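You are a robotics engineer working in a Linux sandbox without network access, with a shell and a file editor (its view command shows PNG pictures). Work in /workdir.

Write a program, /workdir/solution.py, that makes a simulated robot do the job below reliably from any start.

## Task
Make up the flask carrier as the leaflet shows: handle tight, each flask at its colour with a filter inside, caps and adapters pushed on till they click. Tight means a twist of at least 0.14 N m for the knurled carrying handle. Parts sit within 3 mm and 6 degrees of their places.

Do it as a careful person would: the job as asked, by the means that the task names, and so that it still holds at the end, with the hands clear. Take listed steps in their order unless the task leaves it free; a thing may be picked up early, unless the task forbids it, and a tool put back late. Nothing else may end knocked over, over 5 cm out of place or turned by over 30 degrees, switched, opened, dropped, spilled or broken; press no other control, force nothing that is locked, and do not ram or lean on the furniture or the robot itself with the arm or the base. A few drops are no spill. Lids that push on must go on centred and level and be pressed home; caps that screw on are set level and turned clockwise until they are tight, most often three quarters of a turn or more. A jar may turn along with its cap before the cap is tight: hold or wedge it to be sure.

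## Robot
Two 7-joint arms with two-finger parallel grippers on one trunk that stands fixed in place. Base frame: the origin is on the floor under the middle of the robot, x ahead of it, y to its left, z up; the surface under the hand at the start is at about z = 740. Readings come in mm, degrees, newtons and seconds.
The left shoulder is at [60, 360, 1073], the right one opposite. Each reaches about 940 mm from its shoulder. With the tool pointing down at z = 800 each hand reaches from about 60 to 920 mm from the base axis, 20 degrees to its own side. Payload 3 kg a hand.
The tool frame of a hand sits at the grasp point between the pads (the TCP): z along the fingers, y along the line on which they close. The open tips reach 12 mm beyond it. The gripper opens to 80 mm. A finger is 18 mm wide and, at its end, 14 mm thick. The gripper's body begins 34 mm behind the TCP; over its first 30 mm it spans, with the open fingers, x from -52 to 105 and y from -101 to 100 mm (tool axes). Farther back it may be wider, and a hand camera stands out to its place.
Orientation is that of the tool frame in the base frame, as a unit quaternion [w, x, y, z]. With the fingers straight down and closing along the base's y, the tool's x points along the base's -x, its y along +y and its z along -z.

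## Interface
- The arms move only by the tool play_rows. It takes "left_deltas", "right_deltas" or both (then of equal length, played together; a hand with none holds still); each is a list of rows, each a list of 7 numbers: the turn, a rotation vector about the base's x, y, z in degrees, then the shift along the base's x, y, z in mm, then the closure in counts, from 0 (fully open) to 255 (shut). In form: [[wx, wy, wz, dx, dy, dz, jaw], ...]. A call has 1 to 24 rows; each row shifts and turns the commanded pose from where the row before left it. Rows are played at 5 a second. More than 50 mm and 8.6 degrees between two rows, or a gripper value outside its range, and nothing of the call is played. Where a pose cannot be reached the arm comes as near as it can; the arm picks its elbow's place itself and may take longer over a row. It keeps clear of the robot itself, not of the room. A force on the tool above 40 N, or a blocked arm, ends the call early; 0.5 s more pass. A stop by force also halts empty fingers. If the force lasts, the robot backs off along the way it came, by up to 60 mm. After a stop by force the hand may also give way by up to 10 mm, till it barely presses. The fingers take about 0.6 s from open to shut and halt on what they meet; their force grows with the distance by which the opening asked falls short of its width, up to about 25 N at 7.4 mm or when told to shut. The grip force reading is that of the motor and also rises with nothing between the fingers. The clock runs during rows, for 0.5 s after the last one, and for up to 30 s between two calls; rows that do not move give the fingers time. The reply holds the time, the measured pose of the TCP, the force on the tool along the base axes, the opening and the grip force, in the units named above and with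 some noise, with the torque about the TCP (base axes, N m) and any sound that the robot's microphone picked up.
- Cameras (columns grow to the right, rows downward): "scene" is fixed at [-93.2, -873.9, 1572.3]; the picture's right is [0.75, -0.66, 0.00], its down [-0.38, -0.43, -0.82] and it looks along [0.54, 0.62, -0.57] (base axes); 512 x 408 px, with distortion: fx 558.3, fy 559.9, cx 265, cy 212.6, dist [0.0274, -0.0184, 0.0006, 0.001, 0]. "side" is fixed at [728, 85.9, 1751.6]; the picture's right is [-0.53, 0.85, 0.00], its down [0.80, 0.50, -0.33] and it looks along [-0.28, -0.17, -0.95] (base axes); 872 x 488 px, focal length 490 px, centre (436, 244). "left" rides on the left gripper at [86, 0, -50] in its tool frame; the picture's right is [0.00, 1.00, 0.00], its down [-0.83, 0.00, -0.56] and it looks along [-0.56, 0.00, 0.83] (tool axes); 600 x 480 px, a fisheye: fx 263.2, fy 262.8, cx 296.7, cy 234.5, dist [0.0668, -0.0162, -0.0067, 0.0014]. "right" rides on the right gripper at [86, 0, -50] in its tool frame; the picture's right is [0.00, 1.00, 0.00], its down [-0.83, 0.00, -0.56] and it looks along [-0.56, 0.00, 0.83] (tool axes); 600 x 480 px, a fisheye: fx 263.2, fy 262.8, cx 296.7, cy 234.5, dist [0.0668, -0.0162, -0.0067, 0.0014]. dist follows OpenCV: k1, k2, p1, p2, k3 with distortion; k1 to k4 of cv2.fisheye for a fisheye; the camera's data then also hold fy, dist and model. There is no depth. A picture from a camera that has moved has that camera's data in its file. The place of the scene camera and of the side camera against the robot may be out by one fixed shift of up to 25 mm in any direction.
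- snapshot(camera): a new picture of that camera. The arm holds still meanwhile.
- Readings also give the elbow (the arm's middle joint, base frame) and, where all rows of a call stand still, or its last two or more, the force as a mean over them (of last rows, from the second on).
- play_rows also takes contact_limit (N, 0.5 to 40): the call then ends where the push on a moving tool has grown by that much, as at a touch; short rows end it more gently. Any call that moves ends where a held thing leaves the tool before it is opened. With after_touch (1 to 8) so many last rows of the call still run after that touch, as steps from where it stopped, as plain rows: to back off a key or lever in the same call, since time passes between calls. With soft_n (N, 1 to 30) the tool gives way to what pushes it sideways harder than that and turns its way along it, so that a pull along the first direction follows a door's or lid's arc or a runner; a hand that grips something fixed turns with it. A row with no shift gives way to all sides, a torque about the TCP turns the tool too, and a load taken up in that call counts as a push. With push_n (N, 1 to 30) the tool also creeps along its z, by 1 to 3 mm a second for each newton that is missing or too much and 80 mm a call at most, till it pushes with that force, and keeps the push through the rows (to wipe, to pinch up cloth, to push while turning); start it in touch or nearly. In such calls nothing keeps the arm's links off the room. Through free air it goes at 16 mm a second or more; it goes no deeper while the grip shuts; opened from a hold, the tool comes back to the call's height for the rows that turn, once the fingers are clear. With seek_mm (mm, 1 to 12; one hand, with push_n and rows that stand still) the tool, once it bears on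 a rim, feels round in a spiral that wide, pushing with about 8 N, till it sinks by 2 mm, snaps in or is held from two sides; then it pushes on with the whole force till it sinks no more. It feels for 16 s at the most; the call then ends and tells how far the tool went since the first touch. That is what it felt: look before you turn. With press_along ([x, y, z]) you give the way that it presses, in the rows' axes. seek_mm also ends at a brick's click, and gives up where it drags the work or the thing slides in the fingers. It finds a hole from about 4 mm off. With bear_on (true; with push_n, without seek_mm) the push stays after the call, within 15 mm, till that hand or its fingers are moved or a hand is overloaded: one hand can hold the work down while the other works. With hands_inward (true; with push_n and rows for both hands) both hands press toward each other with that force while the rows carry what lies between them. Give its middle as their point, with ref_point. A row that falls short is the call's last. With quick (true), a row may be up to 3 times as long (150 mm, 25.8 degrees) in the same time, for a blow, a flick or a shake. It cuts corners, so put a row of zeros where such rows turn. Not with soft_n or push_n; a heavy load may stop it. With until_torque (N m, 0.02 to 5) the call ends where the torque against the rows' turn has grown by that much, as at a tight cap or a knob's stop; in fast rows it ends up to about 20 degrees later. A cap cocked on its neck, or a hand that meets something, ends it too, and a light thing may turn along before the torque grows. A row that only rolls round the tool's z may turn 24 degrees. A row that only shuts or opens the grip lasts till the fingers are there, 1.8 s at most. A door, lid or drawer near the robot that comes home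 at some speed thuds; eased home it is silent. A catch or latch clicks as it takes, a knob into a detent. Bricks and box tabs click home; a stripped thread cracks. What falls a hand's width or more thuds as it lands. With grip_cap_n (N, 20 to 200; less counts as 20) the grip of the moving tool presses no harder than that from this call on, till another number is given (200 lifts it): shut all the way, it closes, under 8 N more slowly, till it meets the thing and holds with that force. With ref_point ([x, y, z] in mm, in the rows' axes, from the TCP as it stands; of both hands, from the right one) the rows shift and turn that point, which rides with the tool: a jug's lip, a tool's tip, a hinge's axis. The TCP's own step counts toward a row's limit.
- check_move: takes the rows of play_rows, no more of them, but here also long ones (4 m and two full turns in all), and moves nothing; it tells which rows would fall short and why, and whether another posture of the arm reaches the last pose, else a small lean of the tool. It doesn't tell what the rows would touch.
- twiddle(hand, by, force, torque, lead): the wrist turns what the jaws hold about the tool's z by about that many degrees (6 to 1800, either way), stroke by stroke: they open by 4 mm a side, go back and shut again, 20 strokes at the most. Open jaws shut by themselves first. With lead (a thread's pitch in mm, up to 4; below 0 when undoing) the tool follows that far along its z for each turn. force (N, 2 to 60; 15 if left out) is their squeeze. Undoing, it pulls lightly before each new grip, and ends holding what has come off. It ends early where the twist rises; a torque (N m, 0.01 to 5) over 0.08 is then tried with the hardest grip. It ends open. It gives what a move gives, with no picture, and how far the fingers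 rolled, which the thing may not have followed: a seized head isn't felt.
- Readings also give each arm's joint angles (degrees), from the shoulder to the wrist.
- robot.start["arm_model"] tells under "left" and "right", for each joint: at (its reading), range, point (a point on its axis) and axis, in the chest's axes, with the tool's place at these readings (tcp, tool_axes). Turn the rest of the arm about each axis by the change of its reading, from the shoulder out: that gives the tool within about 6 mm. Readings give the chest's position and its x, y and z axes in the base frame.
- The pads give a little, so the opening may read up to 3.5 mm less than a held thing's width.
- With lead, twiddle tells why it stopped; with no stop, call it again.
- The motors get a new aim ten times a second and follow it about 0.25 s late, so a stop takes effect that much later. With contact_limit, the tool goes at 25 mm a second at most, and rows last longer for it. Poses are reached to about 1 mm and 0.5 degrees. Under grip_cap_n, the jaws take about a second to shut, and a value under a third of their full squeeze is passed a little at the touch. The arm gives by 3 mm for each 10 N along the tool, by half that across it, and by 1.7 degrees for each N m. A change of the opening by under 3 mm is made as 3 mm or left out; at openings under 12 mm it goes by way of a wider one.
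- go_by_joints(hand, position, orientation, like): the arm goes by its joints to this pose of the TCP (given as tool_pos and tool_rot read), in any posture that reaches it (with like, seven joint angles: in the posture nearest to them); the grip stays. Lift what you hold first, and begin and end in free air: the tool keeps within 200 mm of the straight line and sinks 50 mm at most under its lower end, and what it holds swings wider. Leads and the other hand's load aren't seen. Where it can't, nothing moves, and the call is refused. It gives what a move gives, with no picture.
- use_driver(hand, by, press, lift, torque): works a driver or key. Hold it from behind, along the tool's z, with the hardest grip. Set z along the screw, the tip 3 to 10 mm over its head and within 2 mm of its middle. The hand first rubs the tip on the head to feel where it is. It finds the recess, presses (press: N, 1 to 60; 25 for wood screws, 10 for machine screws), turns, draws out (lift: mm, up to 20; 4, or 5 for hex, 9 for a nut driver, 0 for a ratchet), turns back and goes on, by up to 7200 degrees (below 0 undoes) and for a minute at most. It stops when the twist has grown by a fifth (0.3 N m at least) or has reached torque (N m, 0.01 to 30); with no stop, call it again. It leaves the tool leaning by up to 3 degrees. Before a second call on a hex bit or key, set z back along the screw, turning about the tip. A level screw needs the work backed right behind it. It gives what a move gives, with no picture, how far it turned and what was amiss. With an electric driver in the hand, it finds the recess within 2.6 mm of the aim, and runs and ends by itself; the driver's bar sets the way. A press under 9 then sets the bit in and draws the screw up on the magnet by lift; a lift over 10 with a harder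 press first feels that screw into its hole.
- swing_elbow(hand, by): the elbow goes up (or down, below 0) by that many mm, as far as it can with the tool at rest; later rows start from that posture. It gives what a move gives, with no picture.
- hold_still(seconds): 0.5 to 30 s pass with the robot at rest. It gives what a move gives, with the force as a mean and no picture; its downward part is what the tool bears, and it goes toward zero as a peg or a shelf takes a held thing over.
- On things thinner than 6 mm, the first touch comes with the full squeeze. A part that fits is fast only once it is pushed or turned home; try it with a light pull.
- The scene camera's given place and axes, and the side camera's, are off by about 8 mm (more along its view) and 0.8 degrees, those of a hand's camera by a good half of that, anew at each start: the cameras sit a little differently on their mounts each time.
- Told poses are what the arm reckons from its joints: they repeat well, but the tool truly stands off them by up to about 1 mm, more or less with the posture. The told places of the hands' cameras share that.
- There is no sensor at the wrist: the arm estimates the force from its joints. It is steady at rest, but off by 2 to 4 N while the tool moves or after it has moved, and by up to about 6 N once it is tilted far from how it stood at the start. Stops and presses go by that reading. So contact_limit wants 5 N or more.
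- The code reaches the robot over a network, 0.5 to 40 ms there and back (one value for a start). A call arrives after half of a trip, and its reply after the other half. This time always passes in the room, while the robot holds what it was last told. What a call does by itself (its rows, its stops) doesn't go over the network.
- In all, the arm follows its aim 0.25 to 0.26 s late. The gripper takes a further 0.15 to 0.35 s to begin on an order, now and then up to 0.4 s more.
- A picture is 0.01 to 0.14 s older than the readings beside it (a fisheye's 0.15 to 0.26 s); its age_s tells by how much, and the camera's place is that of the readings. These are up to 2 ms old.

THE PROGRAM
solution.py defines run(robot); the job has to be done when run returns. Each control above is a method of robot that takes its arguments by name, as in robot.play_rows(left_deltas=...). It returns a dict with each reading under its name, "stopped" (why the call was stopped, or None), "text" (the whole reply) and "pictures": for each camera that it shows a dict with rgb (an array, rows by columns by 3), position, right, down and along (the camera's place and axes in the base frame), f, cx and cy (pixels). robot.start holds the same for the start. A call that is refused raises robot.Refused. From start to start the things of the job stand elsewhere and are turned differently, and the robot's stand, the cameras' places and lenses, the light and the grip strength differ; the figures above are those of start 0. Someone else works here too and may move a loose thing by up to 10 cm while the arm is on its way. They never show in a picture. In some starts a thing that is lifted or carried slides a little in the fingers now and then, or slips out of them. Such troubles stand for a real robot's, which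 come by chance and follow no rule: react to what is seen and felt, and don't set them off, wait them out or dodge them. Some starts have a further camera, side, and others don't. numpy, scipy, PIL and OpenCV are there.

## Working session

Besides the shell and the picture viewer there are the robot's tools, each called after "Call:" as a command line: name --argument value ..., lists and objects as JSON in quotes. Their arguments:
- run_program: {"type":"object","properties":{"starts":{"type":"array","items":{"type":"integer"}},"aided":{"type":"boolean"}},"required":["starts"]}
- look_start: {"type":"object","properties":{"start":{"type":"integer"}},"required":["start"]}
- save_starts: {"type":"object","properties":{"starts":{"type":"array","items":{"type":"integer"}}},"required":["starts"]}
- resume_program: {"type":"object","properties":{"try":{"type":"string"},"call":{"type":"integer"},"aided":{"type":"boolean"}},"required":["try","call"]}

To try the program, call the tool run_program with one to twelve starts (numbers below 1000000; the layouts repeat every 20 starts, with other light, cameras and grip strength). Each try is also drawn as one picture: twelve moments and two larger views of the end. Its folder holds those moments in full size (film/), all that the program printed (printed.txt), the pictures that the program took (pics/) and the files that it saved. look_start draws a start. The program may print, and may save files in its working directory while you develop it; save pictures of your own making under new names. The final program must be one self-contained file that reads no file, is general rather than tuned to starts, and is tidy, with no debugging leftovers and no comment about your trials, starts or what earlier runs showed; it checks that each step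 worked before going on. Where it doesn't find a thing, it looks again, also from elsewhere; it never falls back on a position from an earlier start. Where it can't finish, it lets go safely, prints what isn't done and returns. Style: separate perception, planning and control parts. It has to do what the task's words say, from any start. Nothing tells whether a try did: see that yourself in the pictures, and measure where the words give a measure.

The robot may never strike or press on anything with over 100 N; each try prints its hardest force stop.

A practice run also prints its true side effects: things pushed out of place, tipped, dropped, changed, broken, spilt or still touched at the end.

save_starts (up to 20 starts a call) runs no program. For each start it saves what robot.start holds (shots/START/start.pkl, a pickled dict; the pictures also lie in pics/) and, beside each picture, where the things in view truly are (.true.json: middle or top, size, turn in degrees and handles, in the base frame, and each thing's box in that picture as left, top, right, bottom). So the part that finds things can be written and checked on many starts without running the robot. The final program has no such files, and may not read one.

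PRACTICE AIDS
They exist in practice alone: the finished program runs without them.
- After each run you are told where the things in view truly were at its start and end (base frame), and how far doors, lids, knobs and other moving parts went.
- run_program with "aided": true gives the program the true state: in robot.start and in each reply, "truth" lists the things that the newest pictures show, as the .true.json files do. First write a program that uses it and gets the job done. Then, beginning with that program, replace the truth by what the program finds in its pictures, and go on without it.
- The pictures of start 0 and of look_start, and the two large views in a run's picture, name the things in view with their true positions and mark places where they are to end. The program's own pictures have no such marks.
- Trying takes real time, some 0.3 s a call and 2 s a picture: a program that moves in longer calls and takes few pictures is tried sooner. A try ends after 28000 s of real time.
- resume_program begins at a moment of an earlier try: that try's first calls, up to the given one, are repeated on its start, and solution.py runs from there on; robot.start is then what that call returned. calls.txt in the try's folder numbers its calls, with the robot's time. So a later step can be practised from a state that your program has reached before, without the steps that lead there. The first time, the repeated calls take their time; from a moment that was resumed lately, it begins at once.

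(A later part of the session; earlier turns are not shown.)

```bash
cd /workdir; cat src/a_geometry.py src/b_models.py
```

```text
"""Makes up the flask carrier: handle, flasks, filters, caps and adapters, in the leaflet's order.

Lengths are in mm, angles in degrees, forces in N. A pose is a 4 x 4 matrix in the base frame.
The file has five parts: geometry and models, perception, planning, control, and the job itself.
"""
import contextlib
import heapq
import itertools
from dataclasses import dataclass

import cv2
import numpy as np
from scipy.spatial import ConvexHull, cKDTree
from scipy.spatial.transform import Rotation, Slerp

# ======================================================================================
# Geometry
# ======================================================================================

X, Y, Z = np.eye(3)
DOWN = np.diag([-1.0, 1.0, -1.0])  # the tool pointing down, with its camera toward the robot


def unit(v):
    return v / (np.linalg.norm(v, axis=-1, keepdims=True) + 1e-12)


def turn(axis, degrees):
    return cv2.Rodrigues(np.asarray(axis, float) * np.radians(degrees))[0]


def rotation_vector(R):
    return Rotation.from_matrix(R).as_rotvec(degrees=True)


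def angle_between(a, b):
    return np.degrees(np.arctan2(np.linalg.norm(np.cross(a, b), axis=-1), np.sum(a * b, axis=-1)))


def swing(a, b):
    """The least rotation that takes direction a to direction b."""
    return turn(unit(np.cross(a, b)), angle_between(a, b))


def heading(v):
    return np.degrees(np.arctan2(v[..., 1], v[..., 0]))


def wrap(degrees, middle=0.0):
    return (degrees - middle + 180) % 360 - 180 + middle


def pose(position=(0, 0, 0), R=np.eye(3)):
    T = np.eye(4)
    T[:3, :3], T[:3, 3] = R, position
    return T


def inverse(T):
    return np.linalg.inv(T)


def rigid(T):
    """The true pose that is nearest to a slightly stretched one."""
    left, _, right = np.linalg.svd(T[:3, :3])
    return pose(T[:3, 3], left @ right)


def apply(T, points):
    return points @ T[:3, :3].T + T[:3, 3]


def shifted(T, by):
    return pose(T[:3, 3] + by, T[:3, :3])


def close(A, B, mm, degrees):
    return np.linalg.norm(A[:3, 3] - B[:3, 3]) < mm and np.linalg.norm(rotation_vector(A[:3, :3] @ B[:3, :3].T)) < degrees


def twist(step):
    """The pose given by a shift (first three numbers) and a rotation vector (last three)."""
    return pose(step[:3], turn(step[3:], 1.0))


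def spread(start, end, spacing):
    """Evenly spread points between two ends, each in the middle of its stretch."""
    count = max(1, round(float(np.linalg.norm(end - start)) / spacing))
    return start + (np.arange(count)[:, None] + 0.5) / count * (end - start)


def spokes(axis, radius, spacing):
    """Unit vectors round an axis whose ends lie about so far apart on a circle of this radius."""
    count = max(8, round(2 * np.pi * radius / spacing))
    angles = (np.arange(count)[:, None] + 0.5) * 2 * np.pi / count
    first = unit(np.cross(axis, X if abs(axis[0]) < 0.9 else Y))
    return np.cos(angles) * first + np.sin(angles) * np.cross(axis, first)


def grid(low, high, spacing):
    """All points of a regular grid that fills a rectangle."""
    axes = [np.arange(a, b + spacing / 2, spacing) for a, b in zip(low, high)]
    return np.stack(np.meshgrid(*axes, indexing="ij"), -1).reshape(-1, len(axes))


# ======================================================================================
# Models of the things and of the hand
# ======================================================================================

TABLE_Z = 740.0
SHEET = 6.0  # thickness of the mat and of the tray
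COLOURS = ("red", "blue", "yellow", "green")
WELL_X = dict(zip(COLOURS, (-108.0, -48.0, 48.0, 108.0)))  # along the carrier


class Rod:
    """A cylinder from a to b. Rims says which of its ends show as edges."""

    def __init__(self, a, b, radius, finish=None, rims=(True, True)):
        self.a, self.b = (np.array(p, float) if np.ndim(p) else p * Z for p in (a, b))
        self.radius, self.finish, self.rims = radius, finish, rims
        self.axis, self.length = unit(self.b - self.a), np.linalg.norm(self.b - self.a)

    def creases(self, spacing):
        return [Ring(end, self.radius, self.axis).creases(spacing)[0]
                for end, shown in zip((self.a, self.b), self.rims) if shown]

    def outline(self, eye, spacing, streaks):
        """The two lines along which the sight from the eye grazes the wall."""
        middle = spread(self.a, self.b, spacing)
        toward = eye - self.a - (eye - self.a) @ self.axis * self.axis
        cosine = self.radius / max(np.linalg.norm(toward), self.radius)
        front, side = unit(toward) * cosine, np.cross(self.axis, unit(toward)) * np.sqrt(1 - cosine ** 2)
        along = np.broadcast_to(self.axis, middle.shape)
        lines = [front - side, front + side]
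        if streaks and self.finish == "polished":
            lines += [unit(unit(toward) + across * side) for across in (-0.6, 0, 0.6)]
        return [(middle + self.radius * line, along) for line in lines]

    def skin(self, spacing):
        out = spokes(self.axis, self.radius, spacing)
        wall = spread(self.a, self.b, spacing)[:, None] + self.radius * out
        ends = [end + r * spokes(self.axis, r, spacing) for end in (self.a, self.b)
                for r in np.arange(self.radius, 1, -spacing)]
        return np.vstack([wall.reshape(-1, 3)] + ends)

    def holds(self, points):
        along = (points - self.a) @ self.axis
        off_axis = np.linalg.norm(points - self.a - along[:, None] * self.axis, axis=1)
        return (along > 0) & (along < self.length) & (off_axis < self.radius)

    def hides(self, eye, points, inset):
        """Whether the rod, made smaller by the inset, lies between the eye and each point."""
        ray, origin = points - eye, eye - self.a
        ray_z, origin_z = ray @ self.axis + 1e-9, origin @ self.axis
        a = np.sum(ray * ray, axis=1) - ray_z ** 2 + 1e-9
        b = ray @ origin - ray_z * origin_z
        square = b * b - a * (origin @ origin - origin_z ** 2 - (self.radius - inset) ** 2)
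        root = np.sqrt(np.maximum(square, 0))
        ends = (inset - origin_z) / ray_z, (self.length - inset - origin_z) / ray_z
        enter = np.maximum(np.maximum((-b - root) / a, np.minimum(*ends)), 0)
        leave = np.minimum(np.minimum((-b + root) / a, np.maximum(*ends)), 1)
        return enter < leave


class Box:
    """A box along the axes of its thing. Of its edges, those round the top are looked for."""

    finish = None

    def __init__(self, xs, ys, zs):
        self.low, self.high = np.sort(np.array([xs, ys, zs], float), axis=1).T

    def creases(self, spacing):
        (x0, y0, _), (x1, y1, z) = self.low, self.high
        corners = np.array([[x0, y0, z], [x1, y0, z], [x1, y1, z], [x0, y1, z]])
        sides = [(spread(a, b, 2 * spacing), unit(b - a)) for a, b in zip(corners, np.roll(corners, -1, 0))]
        return [(points, np.broadcast_to(along, points.shape)) for points, along in sides]

    def outline(self, eye, spacing, streaks):
        return []

    def skin(self, spacing):
        axes = [np.linspace(a, b, int((b - a) / spacing) + 2) for a, b in zip(self.low, self.high)]
        points = np.stack(np.meshgrid(*axes), -1).reshape(-1, 3)
        return points[((points == self.low) | (points == self.high)).any(axis=1)]

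    def holds(self, points):
        return ((points > self.low) & (points < self.high)).all(axis=1)

    def hides(self, eye, points, inset):
        ray = points - eye + 1e-9
        first, second = (self.low + inset - eye) / ray, (self.high - inset - eye) / ray
        enter = np.maximum(np.minimum(first, second).max(axis=1), 0)
        return enter < np.minimum(np.maximum(first, second).min(axis=1), 1)


class Ring:
    """A circular edge on a surface: the rim of a hole or the border of a colour."""

    def __init__(self, centre, radius, axis=Z):
        self.centre = np.array(centre, float) if np.ndim(centre) else centre * Z
        self.radius, self.axis = radius, axis

    def creases(self, spacing):
        out = spokes(self.axis, self.radius, spacing)
        return [(self.centre + self.radius * out, np.cross(self.axis, out))]


class Shape:
    """A rigid thing in its own frame: solids, rings on them, and marks of colour as (paint, points)."""

    def __init__(self, solids, rings=(), marks=(), spacing=3.0):
        self.solids, self.marks, self.spacing = solids, marks, spacing
        self.creases = [edge for item in (*solids, *rings) for edge in item.creases(spacing)]
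        self.skin = np.vstack([s.skin(1.5 * spacing) for s in solids])
        self.middle = (self.skin.min(axis=0) + self.skin.max(axis=0)) / 2
        self.reach = np.linalg.norm(self.skin - self.middle, axis=1).max()

    def hides(self, eye, points, inset=0.3, through_glass=True):
        hidden = np.zeros(len(points), bool)
        for solid in self.solids:
            if not (through_glass and solid.finish == "glass"):
                hidden |= solid.hides(eye, points, inset)
        return hidden

    def contour(self, eye, streaks=False):
        """Points on the edges that the eye sees, and the edges' directions there.

        Streaks adds the lines of light and dark that run along polished tubes.
        """
        edges = self.creases + [edge for s in self.solids for edge in s.outline(eye, self.spacing, streaks)]
        points, directions = (np.vstack(column) for column in zip(*edges))
        seen = ~self.hides(eye, points)
        return points[seen], directions[seen]


def band(paint, radius, heights, x=0.0):
    """A mark of colour: circles of one radius at some heights."""
    return paint, np.vstack([(x, 0, z) + radius * spokes(Z, radius, 10.0) for z in heights])


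def flask_shape(colour):
    return Shape([Rod(0, 48, 19.8, "glass", (False, False)), Rod(48, 73, 20),
                  Rod(73, 86, 19.8, "glass", (False, False)), Rod(93, 106, 15.5, "glass", (False, True))],
                 [Ring(106, 14)], [band(colour, 20, (54, 60, 66))])


KNEE, LEAN = 47 * Z, turn(X, -45) @ Z  # an adapter rises from its tip to the knee, then leans toward its y


def adapter_shape():
    path = [0 * Z, KNEE - 9 * Z, KNEE + 9 * LEAN, KNEE + 45.3 * LEAN]
    tube = [Rod(a, b, 6, "polished", (i == 0, False)) for i, (a, b) in enumerate(zip(path, path[1:]))]
    wall = np.vstack([spread(rod.a, rod.b, 7.0) + 6 * side for rod in tube for side in spokes(rod.axis, 6, 5.0)])
    return Shape(tube + [Rod(path[-1], KNEE + 48.5 * LEAN, 9.7, "polished")], marks=[("warm", wall)], spacing=2.5)


CARRIER = Shape([Box((-142, 142), (-33.2, 33.2), (0, 36))],
                [Ring((x, 0, 36.3), r) for x in WELL_X.values() for r in (21.5, 26.5)] + [Ring(36, 5.2)],
                [band("pale " + colour, 24.5, [36.3], x) for colour, x in WELL_X.items()], spacing=4.0)
ADAPTER_HOLES = [np.array((x, y, SHEET)) for x in (11.0, 73.0) for y in (-42.0, 42.0)]  # their floors, on the tray
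HANDLE_HOLE = np.array((112.0, 0.0, 12.0))
TRAY = Shape([Box((-133, 133), (-73.5, 73.5), (0, SHEET)), Box((-7, 127), (-60, 60), (SHEET, 26))],
             [Ring(hole + 20 * Z, 7) for hole in ADAPTER_HOLES], spacing=3.5)
MAT = Shape([Box((-134, 134), (-79, 79), (0, SHEET))],
            marks=[("mat", grid((-120, -70, SHEET), (120, 70, SHEET), 35.0))], spacing=4.0)
LEAFLET = Shape([Box((0, 297), (-210, 210), (-3, 0))], marks=[("warm", grid((15, -195, 0), (150, 195, 0), 26.0))],
                spacing=6.0)
HANDLE = Shape([Rod(0, 14, 3.8), Rod(14, 18, 7.8), Rod(18, 123, 4.8, None, (False, False)),
                Rod(123, 143.5, 12.8), Rod(125, 141.5, 14.5, None, (False, False))],
               marks=[band("black", 14.5, (128, 138)), band("black", 8, [143.5])])
FLASKS = {colour: flask_shape(colour) for colour in COLOURS}
FILTER = Shape([Rod(0, 7.5, 13, None, (False, False)), Rod(7.5, 15, 15)], [Ring(15, 11)],
               [band("white", 13, [15]), band("white", 13, [7.5])], spacing=2.5)
CAP = Shape([Rod(0, 26.5, 23.6), Rod(26.5, 45.3, 11.6)], [Ring(45.3, 6.8)],
            [band("brown", 23.6, (8, 20)), band("brown", 18, [26.5]), band("brown", 11.6, [37])])
ADAPTER = adapter_shape()
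FLANGE = Shape(ADAPTER.solids[-1:], spacing=1.5)
END_FOR_END = pose(KNEE) @ pose(R=turn(unit(LEAN - Z), 180)) @ pose(-KNEE)  # only the flange tells these two apart
HAND_BODY = [Box((-22, 22), (-102, 102), (-45, -34)), Box((-31, 31), (-102, 102), (-100, -45)),
             Box((-52, -30), (-20, 20), (-88, -44)), Box((25, 80), (-14, 14), (-102, -68)),
             Box((-48, 48), (-55, 55), (-260, -97))]
HAND_CAMERA = Box((72, 112), (-22, 22), (-90, -48))
HAND_CAMERA_AT = np.array([86.0, 0.0, -50.0])


def pad_edges(opening, half=8.85, back=-5.5, tip=9.2, thick=8.4):
    """Points on the crisp edges of the two black pads, and their directions, in the tool frame."""
    lines = np.array([[(half, 1, tip), (half, thick + 2, tip)], [(-half, 0, back), (-half, thick - 1, back)],
                      [(half, thick, back + 1), (half, thick, tip - 1)],
                      [(1 - half, thick, back), (half - 1, thick, back)]]) + opening / 2 * Y
    lines = np.vstack([lines, lines * (1, -1, 1)])
    points = np.linspace(lines[:, 0], lines[:, 1], 10, axis=1)
    return points.reshape(-1, 3), np.repeat(unit(lines[:, 1] - lines[:, 0]), 10, axis=0)


def fingers(opening):
    """Both fingers as boxes in the tool frame."""
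    steps = ((9, 0, 14, (-9, 12)), (10, 2, 20, (-20, -9)), (10.5, 6, 27, (-36, -20)))
    return [Box((-half, half), (side * (opening / 2 + inner), side * (opening / 2 + outer)), zs)
            for half, inner, outer, zs in steps for side in (-1, 1)]


def yaws(step, low=0, high=360):
    return [turn(Z, angle) for angle in np.arange(low, high, step)]


def lying(tilt, step):
    return [R @ turn(Y, tilt) for R in yaws(step)]


@dataclass(frozen=True, eq=False)
class Grip:
    """A way to pinch a part round one of its axes. Tilt 0 takes it from above, 90 from the side."""
    point: np.ndarray  # on that axis, between the pads
    axis: np.ndarray
    width: float
    tilt: float
    cost: float
    spins: tuple = tuple(range(0, 360, 15))  # round the axis; at 0 the fingers close along the part's x
    depth: float = 0.0  # how far beyond the TCP the point lies

    def tools(self, T=np.eye(4)):
        """The tool's poses on a part at this pose. Where there are several spins, x is taken to point upward."""
        frame = T[:3, :3] @ swing(Z, self.axis)
        start = heading(frame[2] if abs(frame[2, 2]) < 0.998 else frame[0]) if len(self.spins) > 1 else 0.0
        turns = [frame @ turn(Z, start + spin + 90) @ turn(Y, -self.tilt) @ DOWN for spin in self.spins]
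        return [pose(apply(T, self.point) - self.depth * R[:, 2], R) for R in turns]


def top_grips(floor, width, tilts, **options):
    """Grips from above whose fingertips end at the height of the floor."""
    def height(tilt):
        return floor + 12 * np.cos(np.radians(tilt)) + 9 * abs(np.sin(np.radians(tilt)))
    return [Grip(height(tilt) * Z, Z, width, tilt, cost, **options) for tilt, cost in tilts.items()]


def adapter_grips(floor, leans, spins=(0,)):
    """Grips on an adapter's upright end that lean away from its flange. With a tilt below 0 the camera is over the flange."""
    return [grip for spin in spins for lean, cost in leans.items()
            for grip in top_grips(floor, 12.0, {lean: cost}, spins=(spin,))
            + top_grips(floor, 12.0, {-lean: cost + 3}, spins=(spin + 180,))]


def side_grips(point, axis, width, cost, tilts=(90, 70, 110, -90, -70, -110), depths=(0, 4, 6, 7.5)):
    """Grips across an axis. With a tilt above 0 the hand's camera is on the side of the axis's start."""
    rolls = tuple(base + roll for base in (90, 270) for roll in range(-30, 31, 10))
    return [Grip(point, axis, width, tilt, cost + depth / 2 + abs(abs(tilt) - 90) / 8, rolls, depth)
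            for tilt in tilts for depth in depths]


def tip_grips(points, axis, width):
    """Grips with the very tips of the fingers, for a part beside which they can't go further down."""
    return [grip for point in points for grip in side_grips(point, axis, width, 0, (90, -90), (10, 11.5, 13, 14.5))]


@dataclass(frozen=True, eq=False)
class Kind:
    """A sort of part: how it looks and lies, how it may be held, and how it sits on the carrier."""
    name: str
    shape: Shape
    sure: float  # the quality from which it counts as seen
    rests: list  # groups of orientations in which it may lie, the likeliest first
    seating_grips: list  # with these it can be put in its place
    passing_grips: list  # these leave room for the other hand to take it in a seating grip
    moving_grips: list  # with these it can only be moved into the open
    seat: float  # height of its origin over the bench when in place
    entry: float  # how far above that it first meets what takes it
    fastening: str  # "rests", "clicks" or "screws"
    spare: float = 0.0  # it is let go this far above its seat
    squash: float = 0.0  # a soft part is pinched by only this share of its width, so that it stays round
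    dragging_grips: list = ()  # with these it can be slid along the bench, but not lifted


LEANS = {0: 0.0, 12: 0.6, -12: 0.8, 25: 1.5, -25: 2.0, 35: 3.0, -35: 4.0, 45: 5.0, -45: 6.0}
UPRIGHT = [np.eye(3)]
HANDLE_KIND = Kind("handle", HANDLE, 0.24, [lying(86, 6)], top_grips(120, 29.5, {0: 0.0}),
                   side_grips(85 * Z, Z, 9.5, 1) + side_grips(60 * Z, Z, 9.5, 2),
                   side_grips(132 * Z, Z, 29.5, 1), 22.0, 14.0, "screws",
                   dragging_grips=tip_grips([35 * Z, 70 * Z, 105 * Z], Z, 9.5) + tip_grips([132 * Z], Z, 29.5))
FLASK_KINDS = {colour: Kind(colour + " flask", shape, 0.22, [UPRIGHT, lying(90, 10)], top_grips(94, 30.5, LEANS),
                            side_grips(45 * Z, Z, 39.5, 1) + side_grips(25 * Z, Z, 39.5, 2),
                            side_grips(70 * Z, Z, 39.5, 1), 8.0, 28.0, "rests", 0.5)
               for colour, shape in FLASKS.items()}
FILTER_KIND = Kind("filter", FILTER, 0.38, [UPRIGHT, lying(90, 20)],
                   top_grips(5.5, 29.0, {0: 0.0, 12: 1.5, -12: 1.5, 25: 3.0, -25: 3.0, 45: 6.0, -45: 6.0})
                   + top_grips(9.0, 29.0, {0: 8.0, 25: 10.0}),
                   side_grips(9 * Z, Z, 29.0, 1) + [Grip(1 * Z, Z, 28.0, 180, 1.0)], [], 106.5, 7.5, "rests", 2.5)
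CAP_KIND = Kind("cap", CAP, 0.25, [UPRIGHT, lying(90, 15)], top_grips(28, 23.0, LEANS),
                side_grips(12 * Z, Z, 47.0, 1), side_grips(37 * Z, Z, 23.0, 1), 100.0, 21.5, "clicks", squash=0.1)
ADAPTER_KIND = Kind("adapter", ADAPTER, 0.22, [lying(90, 12) + lying(-90, 12)],
                    adapter_grips(29, {25: 0.0, 15: 1.0, 35: 1.0, 45: 3.0}) + adapter_grips(38, {3: 4.0})
                    + adapter_grips(27, {20: 4.0, 35: 4.0}, (-30, 30)),
                    side_grips(12 * Z, Z, 12.0, 0, (90, 110)) + side_grips(6 * Z, Z, 12.0, 2, (90, 110)),
                    side_grips(28 * Z, Z, 12.0, 0) + side_grips(12 * Z, Z, 12.0, 2, (-90,))
                    + side_grips(KNEE + 18 * LEAN, LEAN, 12.0, 0) + side_grips(KNEE + 32 * LEAN, LEAN, 12.0, 1),
                    126.0, 20.0, "clicks",
                    dragging_grips=tip_grips([8 * Z, 22 * Z, 35 * Z], Z, 12.0)
                    + tip_grips([KNEE + 12 * LEAN, KNEE + 22 * LEAN, KNEE + 33 * LEAN], LEAN, 12.0))


def resting_up(shape, up):
    """The direction in a shape's own frame that points up once it has toppled, from one given, onto a level surface."""
    faces, centre = ConvexHull(shape.skin).equations, shape.skin.mean(axis=0)
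    ups, heights = -faces[:, :3], -faces @ (*centre, 1)
    feet = centre - heights[:, None] * ups
    stable = (faces[:, 3] - feet @ ups.T).max(axis=1) < 0.01
    return ups[np.argmin(np.where(stable, angle_between(ups, up) + heights, np.inf))]


def resting_on(shape, R, place):
    """The pose at which a shape, turned as given, lies on a level surface with its middle over a place on it."""
    return pose(place - (R @ shape.middle) * (1, 1, 0) - (shape.skin @ R[2]).min() * Z, R)


@dataclass(eq=False)
class Thing:
    shape: Shape
    pose: np.ndarray
    kind: Kind = None
    in_hole: bool = False  # it stands in one of the holes of the tray's block

    @property
    def middle(self):
        return apply(self.pose, self.shape.middle)

    @property
    def skin(self):
        return apply(self.pose, self.shape.skin)

    @property
    def tilt(self):
        return angle_between(self.pose[:3, 2], Z)

    @property
    def sure(self):
        """The quality from which a loose part counts as seen; less is needed where it has but one way to stand."""
        return self.kind.sure * (0.6 if self.in_hole else 1.0)

    def holds(self, points):
        local = apply(inverse(self.pose), points)
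        return np.any([solid.holds(local) for solid in self.shape.solids], axis=0)
```

```bash
cd /workdir; cat src/c_perception.py
```

```text
# ======================================================================================
# Perception
# ======================================================================================

DIRECTIONS = 8  # edge directions that the coarse search tells apart
BENCH_TINT = np.array([0.905, 1.125, 0.97])  # its red, green and blue under white light
PAINTS = {  # hue, how far it may stray, and the saturation from doubtful to sure
    "red": (2, 12, 0.40, 0.55), "blue": (216, 16, 0.42, 0.56), "yellow": (49, 14, 0.35, 0.55),
    "green": (138, 25, 0.33, 0.46), "brown": (12, 14, 0.18, 0.32), "mat": (208, 14, 0.12, 0.24),
    "pale red": (3, 18, 0.08, 0.22), "pale blue": (217, 16, 0.08, 0.20), "pale yellow": (51, 16, 0.08, 0.20),
    "pale green": (130, 32, 0.05, 0.15)}


class Camera:
    """A hand's fisheye. Mount is how it truly sits, against the place that the robot tells; gains undo its colour cast."""

    def __init__(self, picture):
        self.focal = np.array([picture["f"], picture["fy"]])
        self.centre = np.array([picture["cx"], picture["cy"]])
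        self.distortion = np.array(picture["dist"], float)
        self.size = picture["rgb"].shape[1::-1]
        self.mount, self.gains = np.eye(4), np.ones(3, np.float32)
        width, height = self.size
        pixels = np.stack(np.meshgrid(np.arange(1.5, width, 4), np.arange(1.5, height, 4)), -1)
        flat = cv2.fisheye.undistortPoints(((pixels - self.centre) / self.focal).reshape(-1, 1, 2),
                                           np.eye(3), self.distortion).reshape(-1, 2)
        self.rays = unit(np.column_stack([flat, np.ones(len(flat))]))
        self.in_lens = np.linalg.norm(pixels - self.centre, axis=-1) < 0.485 * width

    def project(self, points):
        """Pixels of points given in the camera's own frame."""
        off_axis = np.hypot(points[..., 0], points[..., 1]) + 1e-9
        theta = np.minimum(np.arctan2(off_axis, points[..., 2]), 1.4)
        k, square = self.distortion, theta * theta
        scale = theta * (1 + square * (k[0] + square * (k[1] + square * (k[2] + square * k[3])))) / off_axis
        return points[..., :2] * scale[..., None] * self.focal + self.centre


class View:
    """One picture of a hand's camera, with the measures of edge and colour that are drawn from it."""

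    def __init__(self, camera, picture, tool, opening):
        self.camera, self.tool, self.opening = camera, tool, opening
        axes = np.column_stack([picture["right"], picture["down"], picture["along"]])
        self.told = pose(picture["position"], Rotation.from_matrix(axes).as_matrix())
        self.rgb = cv2.GaussianBlur(picture["rgb"].astype(np.float32), (0, 0), 0.8)
        self.tensor = self._edge_tensor()
        self.mask_hand()
        self._maps = {}

    def _edge_tensor(self):
        """Per pixel: xx, xy and yy of the colour gradient, and the least square that counts as an edge."""
        light = self.rgb.mean(axis=2, keepdims=True)
        channels = 2 * self.rgb - light
        gx, gy = (cv2.Scharr(channels, cv2.CV_32F, *order, scale=1 / 32) for order in ((1, 0), (0, 1)))
        floor = (0.5 + 0.016 * cv2.blur(light, (5, 5))) ** 2
        return np.dstack([(gx * gx).mean(axis=2), (gx * gy).mean(axis=2), (gy * gy).mean(axis=2), floor])

    def mask_hand(self):
        """Marks the pixels that show the room rather than the hand itself."""
        in_tool = inverse(self.tool) @ self.pose
        ends = apply(in_tool, 250 * self.camera.rays)
        boxes = HAND_BODY[:2] + fingers(self.opening)
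        covered = np.any([box.hides(in_tool[:3, 3], ends, -1.0) for box in boxes], axis=0)
        free = self.camera.in_lens & ~covered.reshape(self.camera.in_lens.shape)
        free[[0, -1]] = free[:, [0, -1]] = False
        self.free = cv2.resize(free.astype(np.uint8), self.camera.size, interpolation=cv2.INTER_NEAREST) > 0

    @property
    def pose(self):
        return self.told @ self.camera.mount

    @property
    def eye(self):
        return self.pose[:3, 3]

    def project(self, points):
        return self.camera.project(apply(inverse(self.pose), points))

    def index(self, pixels):
        """Where pixels lie in a flattened picture; those outside it go to its border."""
        width, height = self.camera.size
        whole = np.clip(pixels + 0.5, 0, (width - 1, height - 1)).astype(np.int32)
        return whole[..., 1] * width + whole[..., 0]

    def pixels_per_mm(self, points):
        return self.camera.focal[0] / np.linalg.norm(points.mean(axis=0) - self.eye)

    def hidden(self, points, others):
        """Whether points lie behind one of the other things."""
        hidden = np.zeros(len(points), bool)
        if len(points):
            sight, eye = points - self.eye, self.eye
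            for other in others:
                toward = other.middle - eye
                nearest = np.clip(sight @ toward / np.sum(sight * sight, axis=1), 0, 1)[:, None] * sight
                if np.linalg.norm(nearest - toward, axis=1).min() < other.shape.reach:
                    back = inverse(other.pose)
                    hidden |= other.shape.hides(apply(back, eye), apply(back, points), 0.5)
        return hidden

    def shows(self, points, others=()):
        """Whether points are in the picture and not behind the hand or one of the other things."""
        return self.free.ravel()[self.index(self.project(points))] & ~self.hidden(points, others)

    def normals(self, points, directions):
        along = unit(self.project(points + 0.5 * directions) - self.project(points - 0.5 * directions))
        return np.column_stack([-along[:, 1], along[:, 0]])

    def edge_maps(self):
        """For each direction of the normal, how clearly an edge lies at or next to each pixel."""
        if "edges" not in self._maps:
            angles = np.arange(DIRECTIONS) * np.pi / DIRECTIONS
            layers = [edge_strength(self.tensor, np.float32(np.cos(a)), np.float32(np.sin(a)))[1] for a in angles]
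            self._maps["edges"] = np.array([cv2.GaussianBlur(layer, (0, 0), 1.0).ravel() for layer in layers], np.float16)
        return self._maps["edges"]

    def paint_map(self, paint):
        """How well (0 to 1) each pixel matches a paint."""
        if paint not in self._maps:
            rgb = self.rgb * self.camera.gains
            hue, saturation, value = cv2.split(cv2.cvtColor(rgb, cv2.COLOR_RGB2HSV))
            if paint == "black":
                match = ramp(value / np.median(value[self.free]), 0.67, 0.45)
            elif paint == "white":
                match = ramp(saturation, 0.28, 0.17)
            elif paint == "warm":  # steel and paper, against the cool colours of the bench and the block
                match = ramp(3 * rgb[..., 0] / (rgb.sum(axis=2) + 1), 0.93, 0.985)
            else:
                middle, stray, doubtful, sure = PAINTS[paint]
                match = ramp(np.abs(wrap(hue - middle)) / stray, 1.25, 0.75) * ramp(saturation, doubtful, sure)
            self._maps[paint] = match.ravel().astype(np.float16)
        return self._maps[paint]

    def edge_layers(self, points, directions):
        normals = self.normals(points, directions)
        return np.round(heading(normals) * DIRECTIONS / 180).astype(int) % DIRECTIONS

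    def edge_peaks(self, pixels, normals, reach):
        """The edges that cross each normal within reach: their offsets in pixels and their strengths."""
        steps = np.arange(-reach - 1, reach + 2)
        spots = (pixels[:, None] + steps[:, None] * normals[:, None]).astype(np.float32)
        tensor = cv2.remap(self.tensor, spots, None, cv2.INTER_LINEAR, borderMode=cv2.BORDER_REPLICATE)
        across, strength = edge_strength(tensor, normals[:, :1], normals[:, 1:])
        size = np.sqrt(across)
        before, here, after = size[:, :-2], size[:, 1:-1], size[:, 2:]
        peak = (here > before) & (here >= after)
        offsets = steps[1:-1] + peak * (after - before) / (2 * np.maximum(2 * here - before - after, 1e-6))
        return offsets, peak * strength[:, 1:-1] * np.sqrt(here / (size.max(axis=1, keepdims=True) + 1e-6))


def ramp(value, zero, one):
    return np.clip((value - zero) / (one - zero), 0, 1)


def edge_strength(tensor, nx, ny):
    """The squared gradient along a normal, and how clearly (0 to 1) that is an edge of this direction."""
    xx, xy, yy, floor = np.moveaxis(tensor, -1, 0)
    across = np.maximum(xx * nx * nx + 2 * xy * nx * ny + yy * ny * ny, 0)
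    return across, across / (across + 4 * (xx + yy - across) + floor)


def edge_equations(view, points, directions, blur):
    """Matches model edges to the picture's edges within about blur pixels.

    Gives a function that tells how far each point crosses its edge for a small shift and turn in a given
    frame, how far it has to go, and the weight of that match.
    """
    pixels, normals = view.project(points), view.normals(points, directions)
    offsets, strengths = view.edge_peaks(pixels, normals, int(np.ceil(2.5 * blur)) + 1)
    votes = strengths ** 2 * np.exp(-0.5 * (offsets / blur) ** 2)
    total = votes.sum(axis=1)
    error = (votes * offsets).sum(axis=1) / (total + 1e-9)
    per_mm = np.sum((view.project(points[:, None] + 0.05 * np.eye(3)) - pixels[:, None]) * normals[:, None], 2) / 0.05

    def slopes(frame):
        per_degree = np.radians(np.cross(points - frame[:3, 3], per_mm))
        return np.hstack([per_mm @ frame[:3, :3], per_degree @ frame[:3, :3]])

    return slopes, error, total / (total + 0.1) / (1 + blur ** 2)


def visible_contour(view, shape, T, others=()):
    points, directions = shape.contour(apply(inverse(T), view.eye))
    points, directions = apply(T, points), directions @ T[:3, :3].T
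    shown = view.shows(points, others)
    return points[shown], directions[shown]


def visible_marks(view, shape, T, others=()):
    """The shape's marks of colour, with only the points that the camera sees."""
    eye = apply(inverse(T), view.eye)
    marks = [(paint, apply(T, points[~shape.hides(eye, points, 0.05)])) for paint, points in shape.marks]
    return [(paint, points[view.shows(points, others)]) for paint, points in marks]


def likeness(edge, colour):
    return edge * (0.25 + 0.75 * colour)


def share_seen(view, shape, T, others=()):
    whole = shape.contour(apply(inverse(T), view.eye))[0]
    return view.shows(apply(T, whole), others).mean()


def quality(shape, T, views, others=()):
    """How well (0 to 1) the pictures show the shape at this pose."""
    edges, colours = [np.zeros(0)], []
    for view in views:
        points, directions = visible_contour(view, shape, T, others)
        if len(points) < 8:
            continue
        within = max(1.2, 0.8 * view.pixels_per_mm(points))
        offsets, strengths = view.edge_peaks(view.project(points), view.normals(points, directions), int(2 * within) + 1)
        edges.append((strengths * np.exp(-0.5 * (offsets / within) ** 2)).max(axis=1))
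        for paint, spots in visible_marks(view, shape, T, others):
            colours.extend(view.paint_map(paint)[view.index(view.project(spots))])
    edges = np.concatenate(edges)
    enough = 0.35 * min(len(views), 3) * len(shape.contour(apply(inverse(T), views[0].eye))[0])
    return likeness(edges.sum() / max(len(edges), enough), np.mean(colours, dtype=float) if colours else 1.0)


class Probes:
    """Points on a shape at which the pictures are sampled to rate, roughly but fast, many poses near one pose."""

    def __init__(self, shape, T, views, count, others=()):
        self.sets, self.count, self.painted = [], count, bool(shape.marks)
        for view in views:
            points, directions = shape.contour(apply(inverse(T), view.eye), streaks=True)
            points, directions = apply(T, points), directions @ T[:3, :3].T
            chosen = self._pick(view, points, count, others)
            self.sets.append((0, view, points[chosen], view.edge_layers(points[chosen], directions[chosen])))
            for paint, spots in shape.marks:
                spots = apply(T, spots[~shape.hides(apply(inverse(T), view.eye), spots, 0.05)])
                self.sets.append((1, view, spots[self._pick(view, spots, count // 3 // len(shape.marks) + 1, others)], paint))

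    @staticmethod
    def _pick(view, points, count, others):
        chosen = np.unique(np.linspace(0, len(points) - 1, min(count, len(points))).astype(int))
        return chosen[~view.hidden(points[chosen], others)]

    def rate(self, move):
        """Ratings of a batch of poses; move takes points at the first pose to where they lie at each of them."""
        sums, counts = [0.0, 0.0], [0.3 * self.count, 0.1]
        for row, view, points, what in self.sets:
            index = view.index(view.project(move(points)))
            values = view.paint_map(what)[index] if row else view.edge_maps()[what, index]
            free = view.free.ravel()[index]
            sums[row] += (values * free).sum(axis=1, dtype=np.float32)
            counts[row] += free.sum(axis=1)
        return likeness(sums[0] / counts[0], sums[1] / counts[1] if self.painted else 1.0)


def explore(shape, guess, views, slack, frame, others):
    """The best-rated step away from a guess, by drawing ever tighter batches of random steps."""
    random = np.random.default_rng(0)
    probes, origin, axes = Probes(shape, guess, views, 90, others), frame[:3, 3], frame[:3, :3]
    middle, scatter = np.zeros(6), np.diag(np.square(slack))
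    for _ in range(6):
        steps = random.multivariate_normal(middle, scatter, 250)
        turns = Rotation.from_rotvec(steps[:, 3:] @ axes.T, degrees=True).as_matrix().transpose(0, 2, 1)
        ratings = probes.rate(lambda points: (points - origin) @ turns + (origin + steps[:, :3] @ axes.T)[:, None])
        best = steps[np.argsort(0.002 * np.sum(np.square(steps / slack), axis=1) - ratings)[:15]]
        middle, scatter = best.mean(axis=0), 0.8 * np.cov(best.T) + 0.2 * scatter
    return middle


def fit(shape, guess, views, slack, frame=None, others=(), rough=False):
    """The pose near a guess at which the shape's edges lie best on those of the pictures.

    Slack is how far the guess may be off in shift and turn, along the axes of the frame and about its origin.
    A rough guess is first improved by a random search.
    """
    frame = pose(apply(guess, shape.middle)) if frame is None else frame
    prior = np.diag(1 / np.square(slack))
    step = explore(shape, guess, views, slack, frame, others) if rough else np.zeros(6)
    for within in np.geomspace(1.5 if rough else 2.2, 0.5, 7):
        T = frame @ twist(step) @ inverse(frame) @ guess
        matrix, vector = prior.copy(), -prior @ step
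        for view in views:
            points, directions = visible_contour(view, shape, T, others)
            if len(points) < 8:
                continue
            slopes, error, weight = edge_equations(view, points, directions, max(0.8, within * view.pixels_per_mm(points)))
            slopes = slopes(shifted(frame, frame[:3, :3] @ step[:3]))
            weight *= min(0.3, 30 / len(points))  # errors along an edge are not independent
            matrix += slopes.T @ (weight[:, None] * slopes)
            vector += slopes.T @ (weight * error)
        step += 1.3 * np.linalg.solve(matrix, vector)
    return frame @ twist(step) @ inverse(frame) @ guess


def nearest_views(views, point, count):
    """So many views, of those that have a point in the picture the nearest first."""
    return sorted(views, key=lambda view: (not view.shows(point[None])[0], np.linalg.norm(view.eye - point)))[:count]


def candidates(shape, turns, places, views, sights):
    """Yields poses of a shape that is turned in one of the given ways and rests on one of the places, the likeliest first.

    Each stretch of the places is rated in so many sights, the nearest of the views.
    """
    tile_of = np.unique((places[:, :2] - places[:, :2].min(axis=0)) // 130, axis=0, return_inverse=True)[1]
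    found = []
    for tile, R in itertools.product(np.unique(tile_of), turns):
        here = places[tile_of == tile] - Z * ((shape.skin - shape.middle) @ R[2]).min()
        centre = here.mean(axis=0)
        for count, keep in ((14, max(100, len(here) // 12)), (60, 40)):
            probes = Probes(shape, pose(centre - R @ shape.middle, R), nearest_views(views, centre, sights), count)
            ratings = probes.rate(lambda points: points + (here - centre)[:, None])
            best = np.argsort(-ratings)[:keep]
            here, ratings = here[best], ratings[best]
        found += [(rating, place, R) for rating, place in zip(ratings, here)]
    kept = np.empty((0, 2, 3))
    for _, place, R in sorted(found, key=lambda entry: -entry[0])[:1500]:
        T = pose(place - R @ shape.middle, R)
        ends = apply(T, shape.skin[[0, -1]])
        if (np.linalg.norm(kept - ends, axis=2).max(axis=1) > 14).all():
            kept = np.vstack([kept, [ends]])
            yield T


def balance_colours(view):
    """Finds a camera's colour cast from a view of the bench."""
    points = grid((380, -400, TABLE_Z), (780, 400, TABLE_Z), 12.0)
    colours = view.rgb.reshape(-1, 3)[view.index(view.project(points[view.shows(points)]))] + 1
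    tint = np.median(colours / colours.mean(axis=1, keepdims=True), axis=0)
    view.camera.gains = np.clip(BENCH_TINT / tint, 0.85, 1.15).astype(np.float32)


def find_pads(camera, views):
    """A first guess of how a camera sits on its hand: the shift that brings the pads onto their edges."""
    shifts = grid([-16] * 3, [16] * 3, 1.5)
    score = -0.5 * np.sum(shifts ** 2, axis=1) / 80 ** 2
    for view in views:
        pads, along = pad_edges(view.opening)
        pads, along = apply(view.tool, pads[::2]), along[::2] @ view.tool[:3, :3].T
        pixels = camera.project(apply(inverse(view.told), pads) - shifts[:, None])
        score += view.edge_maps()[view.edge_layers(pads, along), view.index(pixels)].mean(axis=1) / len(views)
    camera.mount = pose(shifts[np.argmax(score)])
    for view in views:
        view.mask_hand()


def calibrate(camera, views, carrier):
    """Finds how a camera sits on its hand, from its own pads and from the carrier in several views.

    Gives the carrier's pose, which is found along with it.
    """
    prior = np.diag(1 / np.square([5.0] * 3 + [0.5] * 3 + [20.0] * 3))
    frame, flat = pose(carrier[:3, 3]), np.eye(6)[:, [0, 1, 5]]
    total, T = np.concatenate([camera.mount[:3, 3], rotation_vector(camera.mount[:3, :3]), [0, 0, 0]]), carrier
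    for blur in np.geomspace(4, 0.8, 16):
        matrix, vector = prior.copy(), -prior @ total
        for view in views:
            pads, along = pad_edges(view.opening)
            sights = [(*visible_contour(view, CARRIER, T), flat, blur),
                      (apply(view.tool, pads), along @ view.tool[:3, :3].T, 0 * flat, min(blur, 2.0))]
            for points, directions, moved, within in sights:
                if len(points) < 8:
                    continue
                slopes, error, weight = edge_equations(view, points, directions, within)
                slopes = np.hstack([-slopes(view.pose), slopes(frame) @ moved])
                matrix += slopes.T @ (weight[:, None] * slopes)
                vector += slopes.T @ (weight * error)
        total += np.linalg.solve(matrix, vector)
        camera.mount = twist(total[:6])
        T = frame @ twist(flat @ total[6:]) @ inverse(frame) @ carrier
    return T
```

```bash
cd /workdir; cat src/d_scene.py
```

```text
FLAT = (4, 4, 0.01, 0.01, 0.01, 2)  # slack of a thing that can only slide and turn on the bench
BENCH = np.array([[250.0, -580.0], [930.0, 470.0]])  # where the things of the job may be


def round_about(point, reach):
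    """The part of the bench within reach of a point, as its two corners."""
    return np.clip([point[:2] - reach, point[:2] + reach], *BENCH)


def right_way_round(T, views, others):
    """Of an adapter's pose and the same turned end for end, the one whose flange is where the pictures show it."""
    def merit(U):
        flange = fit(FLANGE, U, views, np.ones(6), pose(apply(U, FLANGE.middle)), others)
        return quality(ADAPTER, U, views, others) + quality(FLANGE, flange, views, others)
    return max((T, fit(ADAPTER, T @ END_FOR_END, views, (1.5, 1.5, 1, 3, 3, 3), others=others, rough=True)), key=merit)


class Scene:
    """What is known of the bench: the carrier with what is seated on it, the loose parts, and the rest."""

    def __init__(self):
        self.carrier = self.tray = self.mat = self.leaflet = None
        self.loose = []
        self.seated = {}  # by (kind, colour of the well); the handle's colour is None

    def things(self, *without):
        everything = [self.carrier, self.tray, self.mat, self.leaflet, *self.loose, *self.seated.values()]
        return [thing for thing in everything if thing is not None and thing not in without]

    def loose_of(self, kind):
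        return [thing for thing in self.loose if thing.kind is kind]

    def stack(self, colour):
        """What is seated in one well, from the bottom up."""
        return [thing for (_, well), thing in self.seated.items() if well == colour]

    def support(self, kind, colour):
        """The thing that takes a part."""
        if kind is ADAPTER_KIND:
            return self.seated[CAP_KIND, colour]
        return self.seated[FLASK_KINDS[colour], colour] if kind in (FILTER_KIND, CAP_KIND) else self.carrier

    def goal(self, kind, colour):
        """Where a part belongs. Adapters lean away from the carrier's labels."""
        T, support = self.carrier.pose @ pose((WELL_X.get(colour, 0.0), 0, kind.seat)), self.support(kind, colour)
        if support is not self.carrier:
            T[:2, 3] = apply(support.pose, support.shape.solids[-1].b)[:2]
        return T

    def bench(self):
        """Two corners of the stretch round the fixtures that is sure to be bench."""
        fixtures = np.vstack([thing.skin for thing in (self.carrier, self.tray, self.mat) if thing])[:, :2]
        return np.array([fixtures.min(axis=0) - (30, 150), fixtures.max(axis=0) + (100, 0)])

    def on_bench(self, points):
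        low, high = self.bench()
        return ((points[:, :2] > low) & (points[:, :2] < high)).all(axis=1)

    def resting_places(self, corners, spacing):
        """A grid of points on the bench, the mat, the tray and the carrier."""
        places = grid((*corners[0], TABLE_Z), (*corners[1], TABLE_Z), spacing)
        for thing in (self.mat, self.tray, self.carrier):
            for solid in thing.shape.solids if thing else ():
                local = apply(inverse(thing.pose), places)
                local[:, 2] = solid.high[2] - 1
                places[solid.holds(local), 2] = TABLE_Z + solid.high[2]
        return places

    def settled(self, thing):
        """The pose that a part takes when it comes to rest on the surface beneath its middle."""
        R = thing.pose[:3, :3]
        R = swing(R @ resting_up(thing.shape, R[2]), Z) @ R
        return resting_on(thing.shape, R, self.resting_places([thing.middle[:2]] * 2, 1.0)[0])

    def find_fixture(self, shape, turns, corners, views, sure):
        """The carrier, the tray, the mat or the leaflet, or None."""
        places = grid((*corners[0], TABLE_Z), (*corners[1], TABLE_Z), 6.0 if shape in (CARRIER, LEAFLET) else 4.0)
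        poses = [fit(shape, T, views, FLAT, rough=True) for T in itertools.islice(candidates(shape, turns, places, views[:2], 2), 4)]
        best = max(poses, key=lambda T: quality(shape, T, views))
        return Thing(shape, best) if quality(shape, best, views) >= sure else None

    def move_carrier(self, T):
        change = T @ inverse(self.carrier.pose)
        for thing in (self.carrier, *self.seated.values()):
            thing.pose = rigid(change @ thing.pose)

    def find_carrier(self, views, corners, turns):
        found = self.find_fixture(CARRIER, turns, corners, views, 0.33)
        if found and self.carrier:
            self.move_carrier(found.pose)
        self.carrier = self.carrier or found
        return found is not None

    def confirm_carrier(self, view, held=()):
        """Corrects the carrier's pose by a new view. False if it is not there."""
        others = self.things(self.carrier) + list(held)
        T = fit(CARRIER, self.carrier.pose, [view], (1.5, 1.5, 0.01, 0.01, 0.01, 0.5), others=others)
        if quality(CARRIER, T, [view], others) < 0.3:
            return False
        self.move_carrier(T)
        return True

    def _standing_in_holes(self, kind):
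        """Yields guesses at parts of this kind that stand in the block's holes."""
        if kind is HANDLE_KIND:
            guesses = [pose(HANDLE_HOLE)]
        else:
            guesses = [pose(hole - X, turn(Y, 4) @ turn(Z, -90)) for hole in ADAPTER_HOLES if kind is ADAPTER_KIND]
        for guess in guesses if self.tray else ():
            yield Thing(kind.shape, self.tray.pose @ guess, kind, in_hole=True)

    def _refit(self, thing, views, rough=False, slack=None):
        """Fits a loose part to some views, as far as it can have shifted and turned where it lies."""
        others, frame, views = self.things(thing), None, nearest_views(views, thing.middle, 5)
        if thing.in_hole:
            slack, frame = (0.7, 0.7, 0.3, 1, 1, 4 if thing.kind is ADAPTER_KIND else 0.01), pose(thing.pose[:3, 3])
        thing.pose = fit(thing.shape, thing.pose, views, slack, frame, others, rough)
        if thing.kind is ADAPTER_KIND and not thing.in_hole:
            thing.pose = right_way_round(thing.pose, views, others)
        return quality(thing.shape, thing.pose, views, others)

    def _lying_about(self, kind, turns, views, corners):
        """Yields guesses at parts of this kind that rest somewhere in one of the given ways, the likeliest first."""
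        places = self.resting_places(corners, 2.5 if turns is UPRIGHT else 4.0)
        if self.leaflet:
            local = apply(inverse(self.leaflet.pose), places)
            places = places[(np.abs(local[:, 1]) > 230) | (local[:, 2] > 22)]
        for T in candidates(kind.shape, turns, places, views, 3) if len(places) else ():
            yield Thing(kind.shape, T, kind)

    def _clashes(self, thing, share):
        """Whether a part would be the twin of one that is known, or have more than a share of it inside another thing."""
        twins = [other for other in self.loose_of(thing.kind) if np.linalg.norm(other.middle - thing.middle) < 16]
        solid = [other for other in self.things(thing, self.mat) if not (thing.in_hole and other is self.tray)]
        return bool(twins) or any(other.holds(thing.skin + 3 * Z * (other.kind is None)).mean() > share for other in solid)

    def discover(self, kind, views, corners, total):
        """Adds loose parts of a kind, as some views show them, till there are so many."""
        for turns in [None] + kind.rests:
            tilt = {FILTER_KIND: 12, CAP_KIND: 6}.get(kind, 0.3) if turns is UPRIGHT else 10
            slack = (2.5, 2.5, 3, tilt, tilt, 0.01 if turns is UPRIGHT else 6)
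            guesses = self._lying_about(kind, turns, views, corners) if turns else self._standing_in_holes(kind)
            guesses = (guess for guess in guesses if not self._clashes(guess, 0.3))
            for _ in range(3):
                batch = itertools.islice(guesses, 7 if len(self.loose_of(kind)) < total else 0)
                found = [(self._refit(thing, views, True, slack), thing) for thing in batch]
                for merit, thing in sorted(found, key=lambda entry: -entry[0]):
                    if len(self.loose_of(kind)) < total and merit >= thing.sure and not self._clashes(thing, 0.15):
                        self.loose.append(thing)

    def confirm(self, thing, views):
        """Corrects a loose part's pose by close views. False if it is no longer there."""
        spin = 0.01 if thing.kind is not ADAPTER_KIND and thing.tilt < 45 else 3
        tilt = 0.2 if thing.kind in FLASK_KINDS.values() and thing.tilt < 10 else 1.5 * len(views)
        loosely = (0.8 * len(views), tilt, tilt, spin)
        guesses, trials = [(thing.pose, (1.5, 1.5, *loosely), 1.15), (thing.pose, (7, 7, *loosely), 1.0)], []
        if thing.tilt > 10:
            guesses.append((self.settled(thing), (3, 3, 0.2, 0.3, 0.3, spin), 1.3))
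        for guess, slack, favour in guesses:
            trial = Thing(thing.shape, guess, thing.kind, thing.in_hole)
            self.loose[self.loose.index(thing)] = trial
            merit = self._refit(trial, views, slack[0] > 2, slack)
            self.loose[self.loose.index(trial)] = thing
            trials.append((merit * favour, merit, trial.pose))
        _, merit, T = max(trials, key=lambda entry: entry[0])
        if merit >= 0.8 * thing.sure:
            thing.pose = T
        return merit >= 0.8 * thing.sure

    def confirm_held(self, thing, grip, *views):
        """Corrects the pose of a part that may have slid, swung or rolled between the pads. The first view is its hand's."""
        others, hand, trials = self.things(thing), views[0].tool, []
        narrowed = views[0].opening / grip.width if thing.kind.squash else 1.0
        squash = hand @ np.diag([1, narrowed, 1, 1]) @ inverse(hand)
        axis = thing.pose[:3, :3] @ grip.axis
        across = unit(np.cross(hand[:3, 1], axis))
        frame = pose(apply(thing.pose, grip.point), np.column_stack([across, np.cross(axis, across), axis]))
        roll = 4.0 if thing.kind is ADAPTER_KIND else 0.01
        for slack, favour in (((0.3, 0.2, 0.3, 0.3, 0.6, roll), 1.2), ((3, 0.3, 5, 1, 8, 2 * roll), 1.0),
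                              ((6, 0.3, 9, 1, 16, 3 * roll), 0.9)):
            T = fit(thing.shape, squash @ thing.pose, views, slack, frame, others, rough=favour <= 1)
            merit = quality(thing.shape, T, views, others)
            trials.append((merit * favour, merit, T))
        _, merit, T = max(trials, key=lambda entry: entry[0])
        thing.pose = rigid(inverse(squash) @ T)
        return merit

    def confirm_support(self, thing, view, held):
        """Corrects by a view where a seated part stands in the play of its well."""
        others = self.things(thing) + [held]
        T = fit(thing.shape, thing.pose, [view], (1.2, 1.2, 0.2, 0.2, 0.2, 0.01), others=others)
        if quality(thing.shape, T, [view], others) >= 0.7 * thing.kind.sure:
            thing.pose = T

    def confirm_seated(self, thing, views):
        """Measures how a part sits that has just been put in its place. False if it is not there."""
        others, trials = self.things(thing), []
        roll = 6.0 if thing.kind is ADAPTER_KIND else 0.01
        for slack, favour in (((1, 1, 0.6, 0.6, 0.6, roll), 1.25), ((1.5, 1.5, 4, 6, 6, 2 * roll), 1.0)):
            T = fit(thing.shape, thing.pose, views, slack, pose(thing.pose[:3, 3]), others, rough=favour == 1)
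            merit = quality(thing.shape, T, views, others)
            trials.append((merit * favour, merit, T))
        _, merit, T = max(trials, key=lambda entry: entry[0])
        if merit >= 0.7 * thing.kind.sure:
            thing.pose = T
        return merit >= 0.7 * thing.kind.sure

    def flaw(self, thing, colour):
        """What is wrong with how a seated part sits, or None."""
        off = inverse(self.goal(thing.kind, colour)) @ thing.pose
        if abs(off[2, 3]) > 2.7:
            return f"it sits {off[2, 3]:.0f} mm too high"
        if thing.tilt > 4:
            return f"it leans by {thing.tilt:.0f} degrees"
        if thing.kind is ADAPTER_KIND and abs(heading(off[:3, 0])) > 2.5:
            return f"it is turned by {heading(off[:3, 0]):.0f} degrees"
        return None
```

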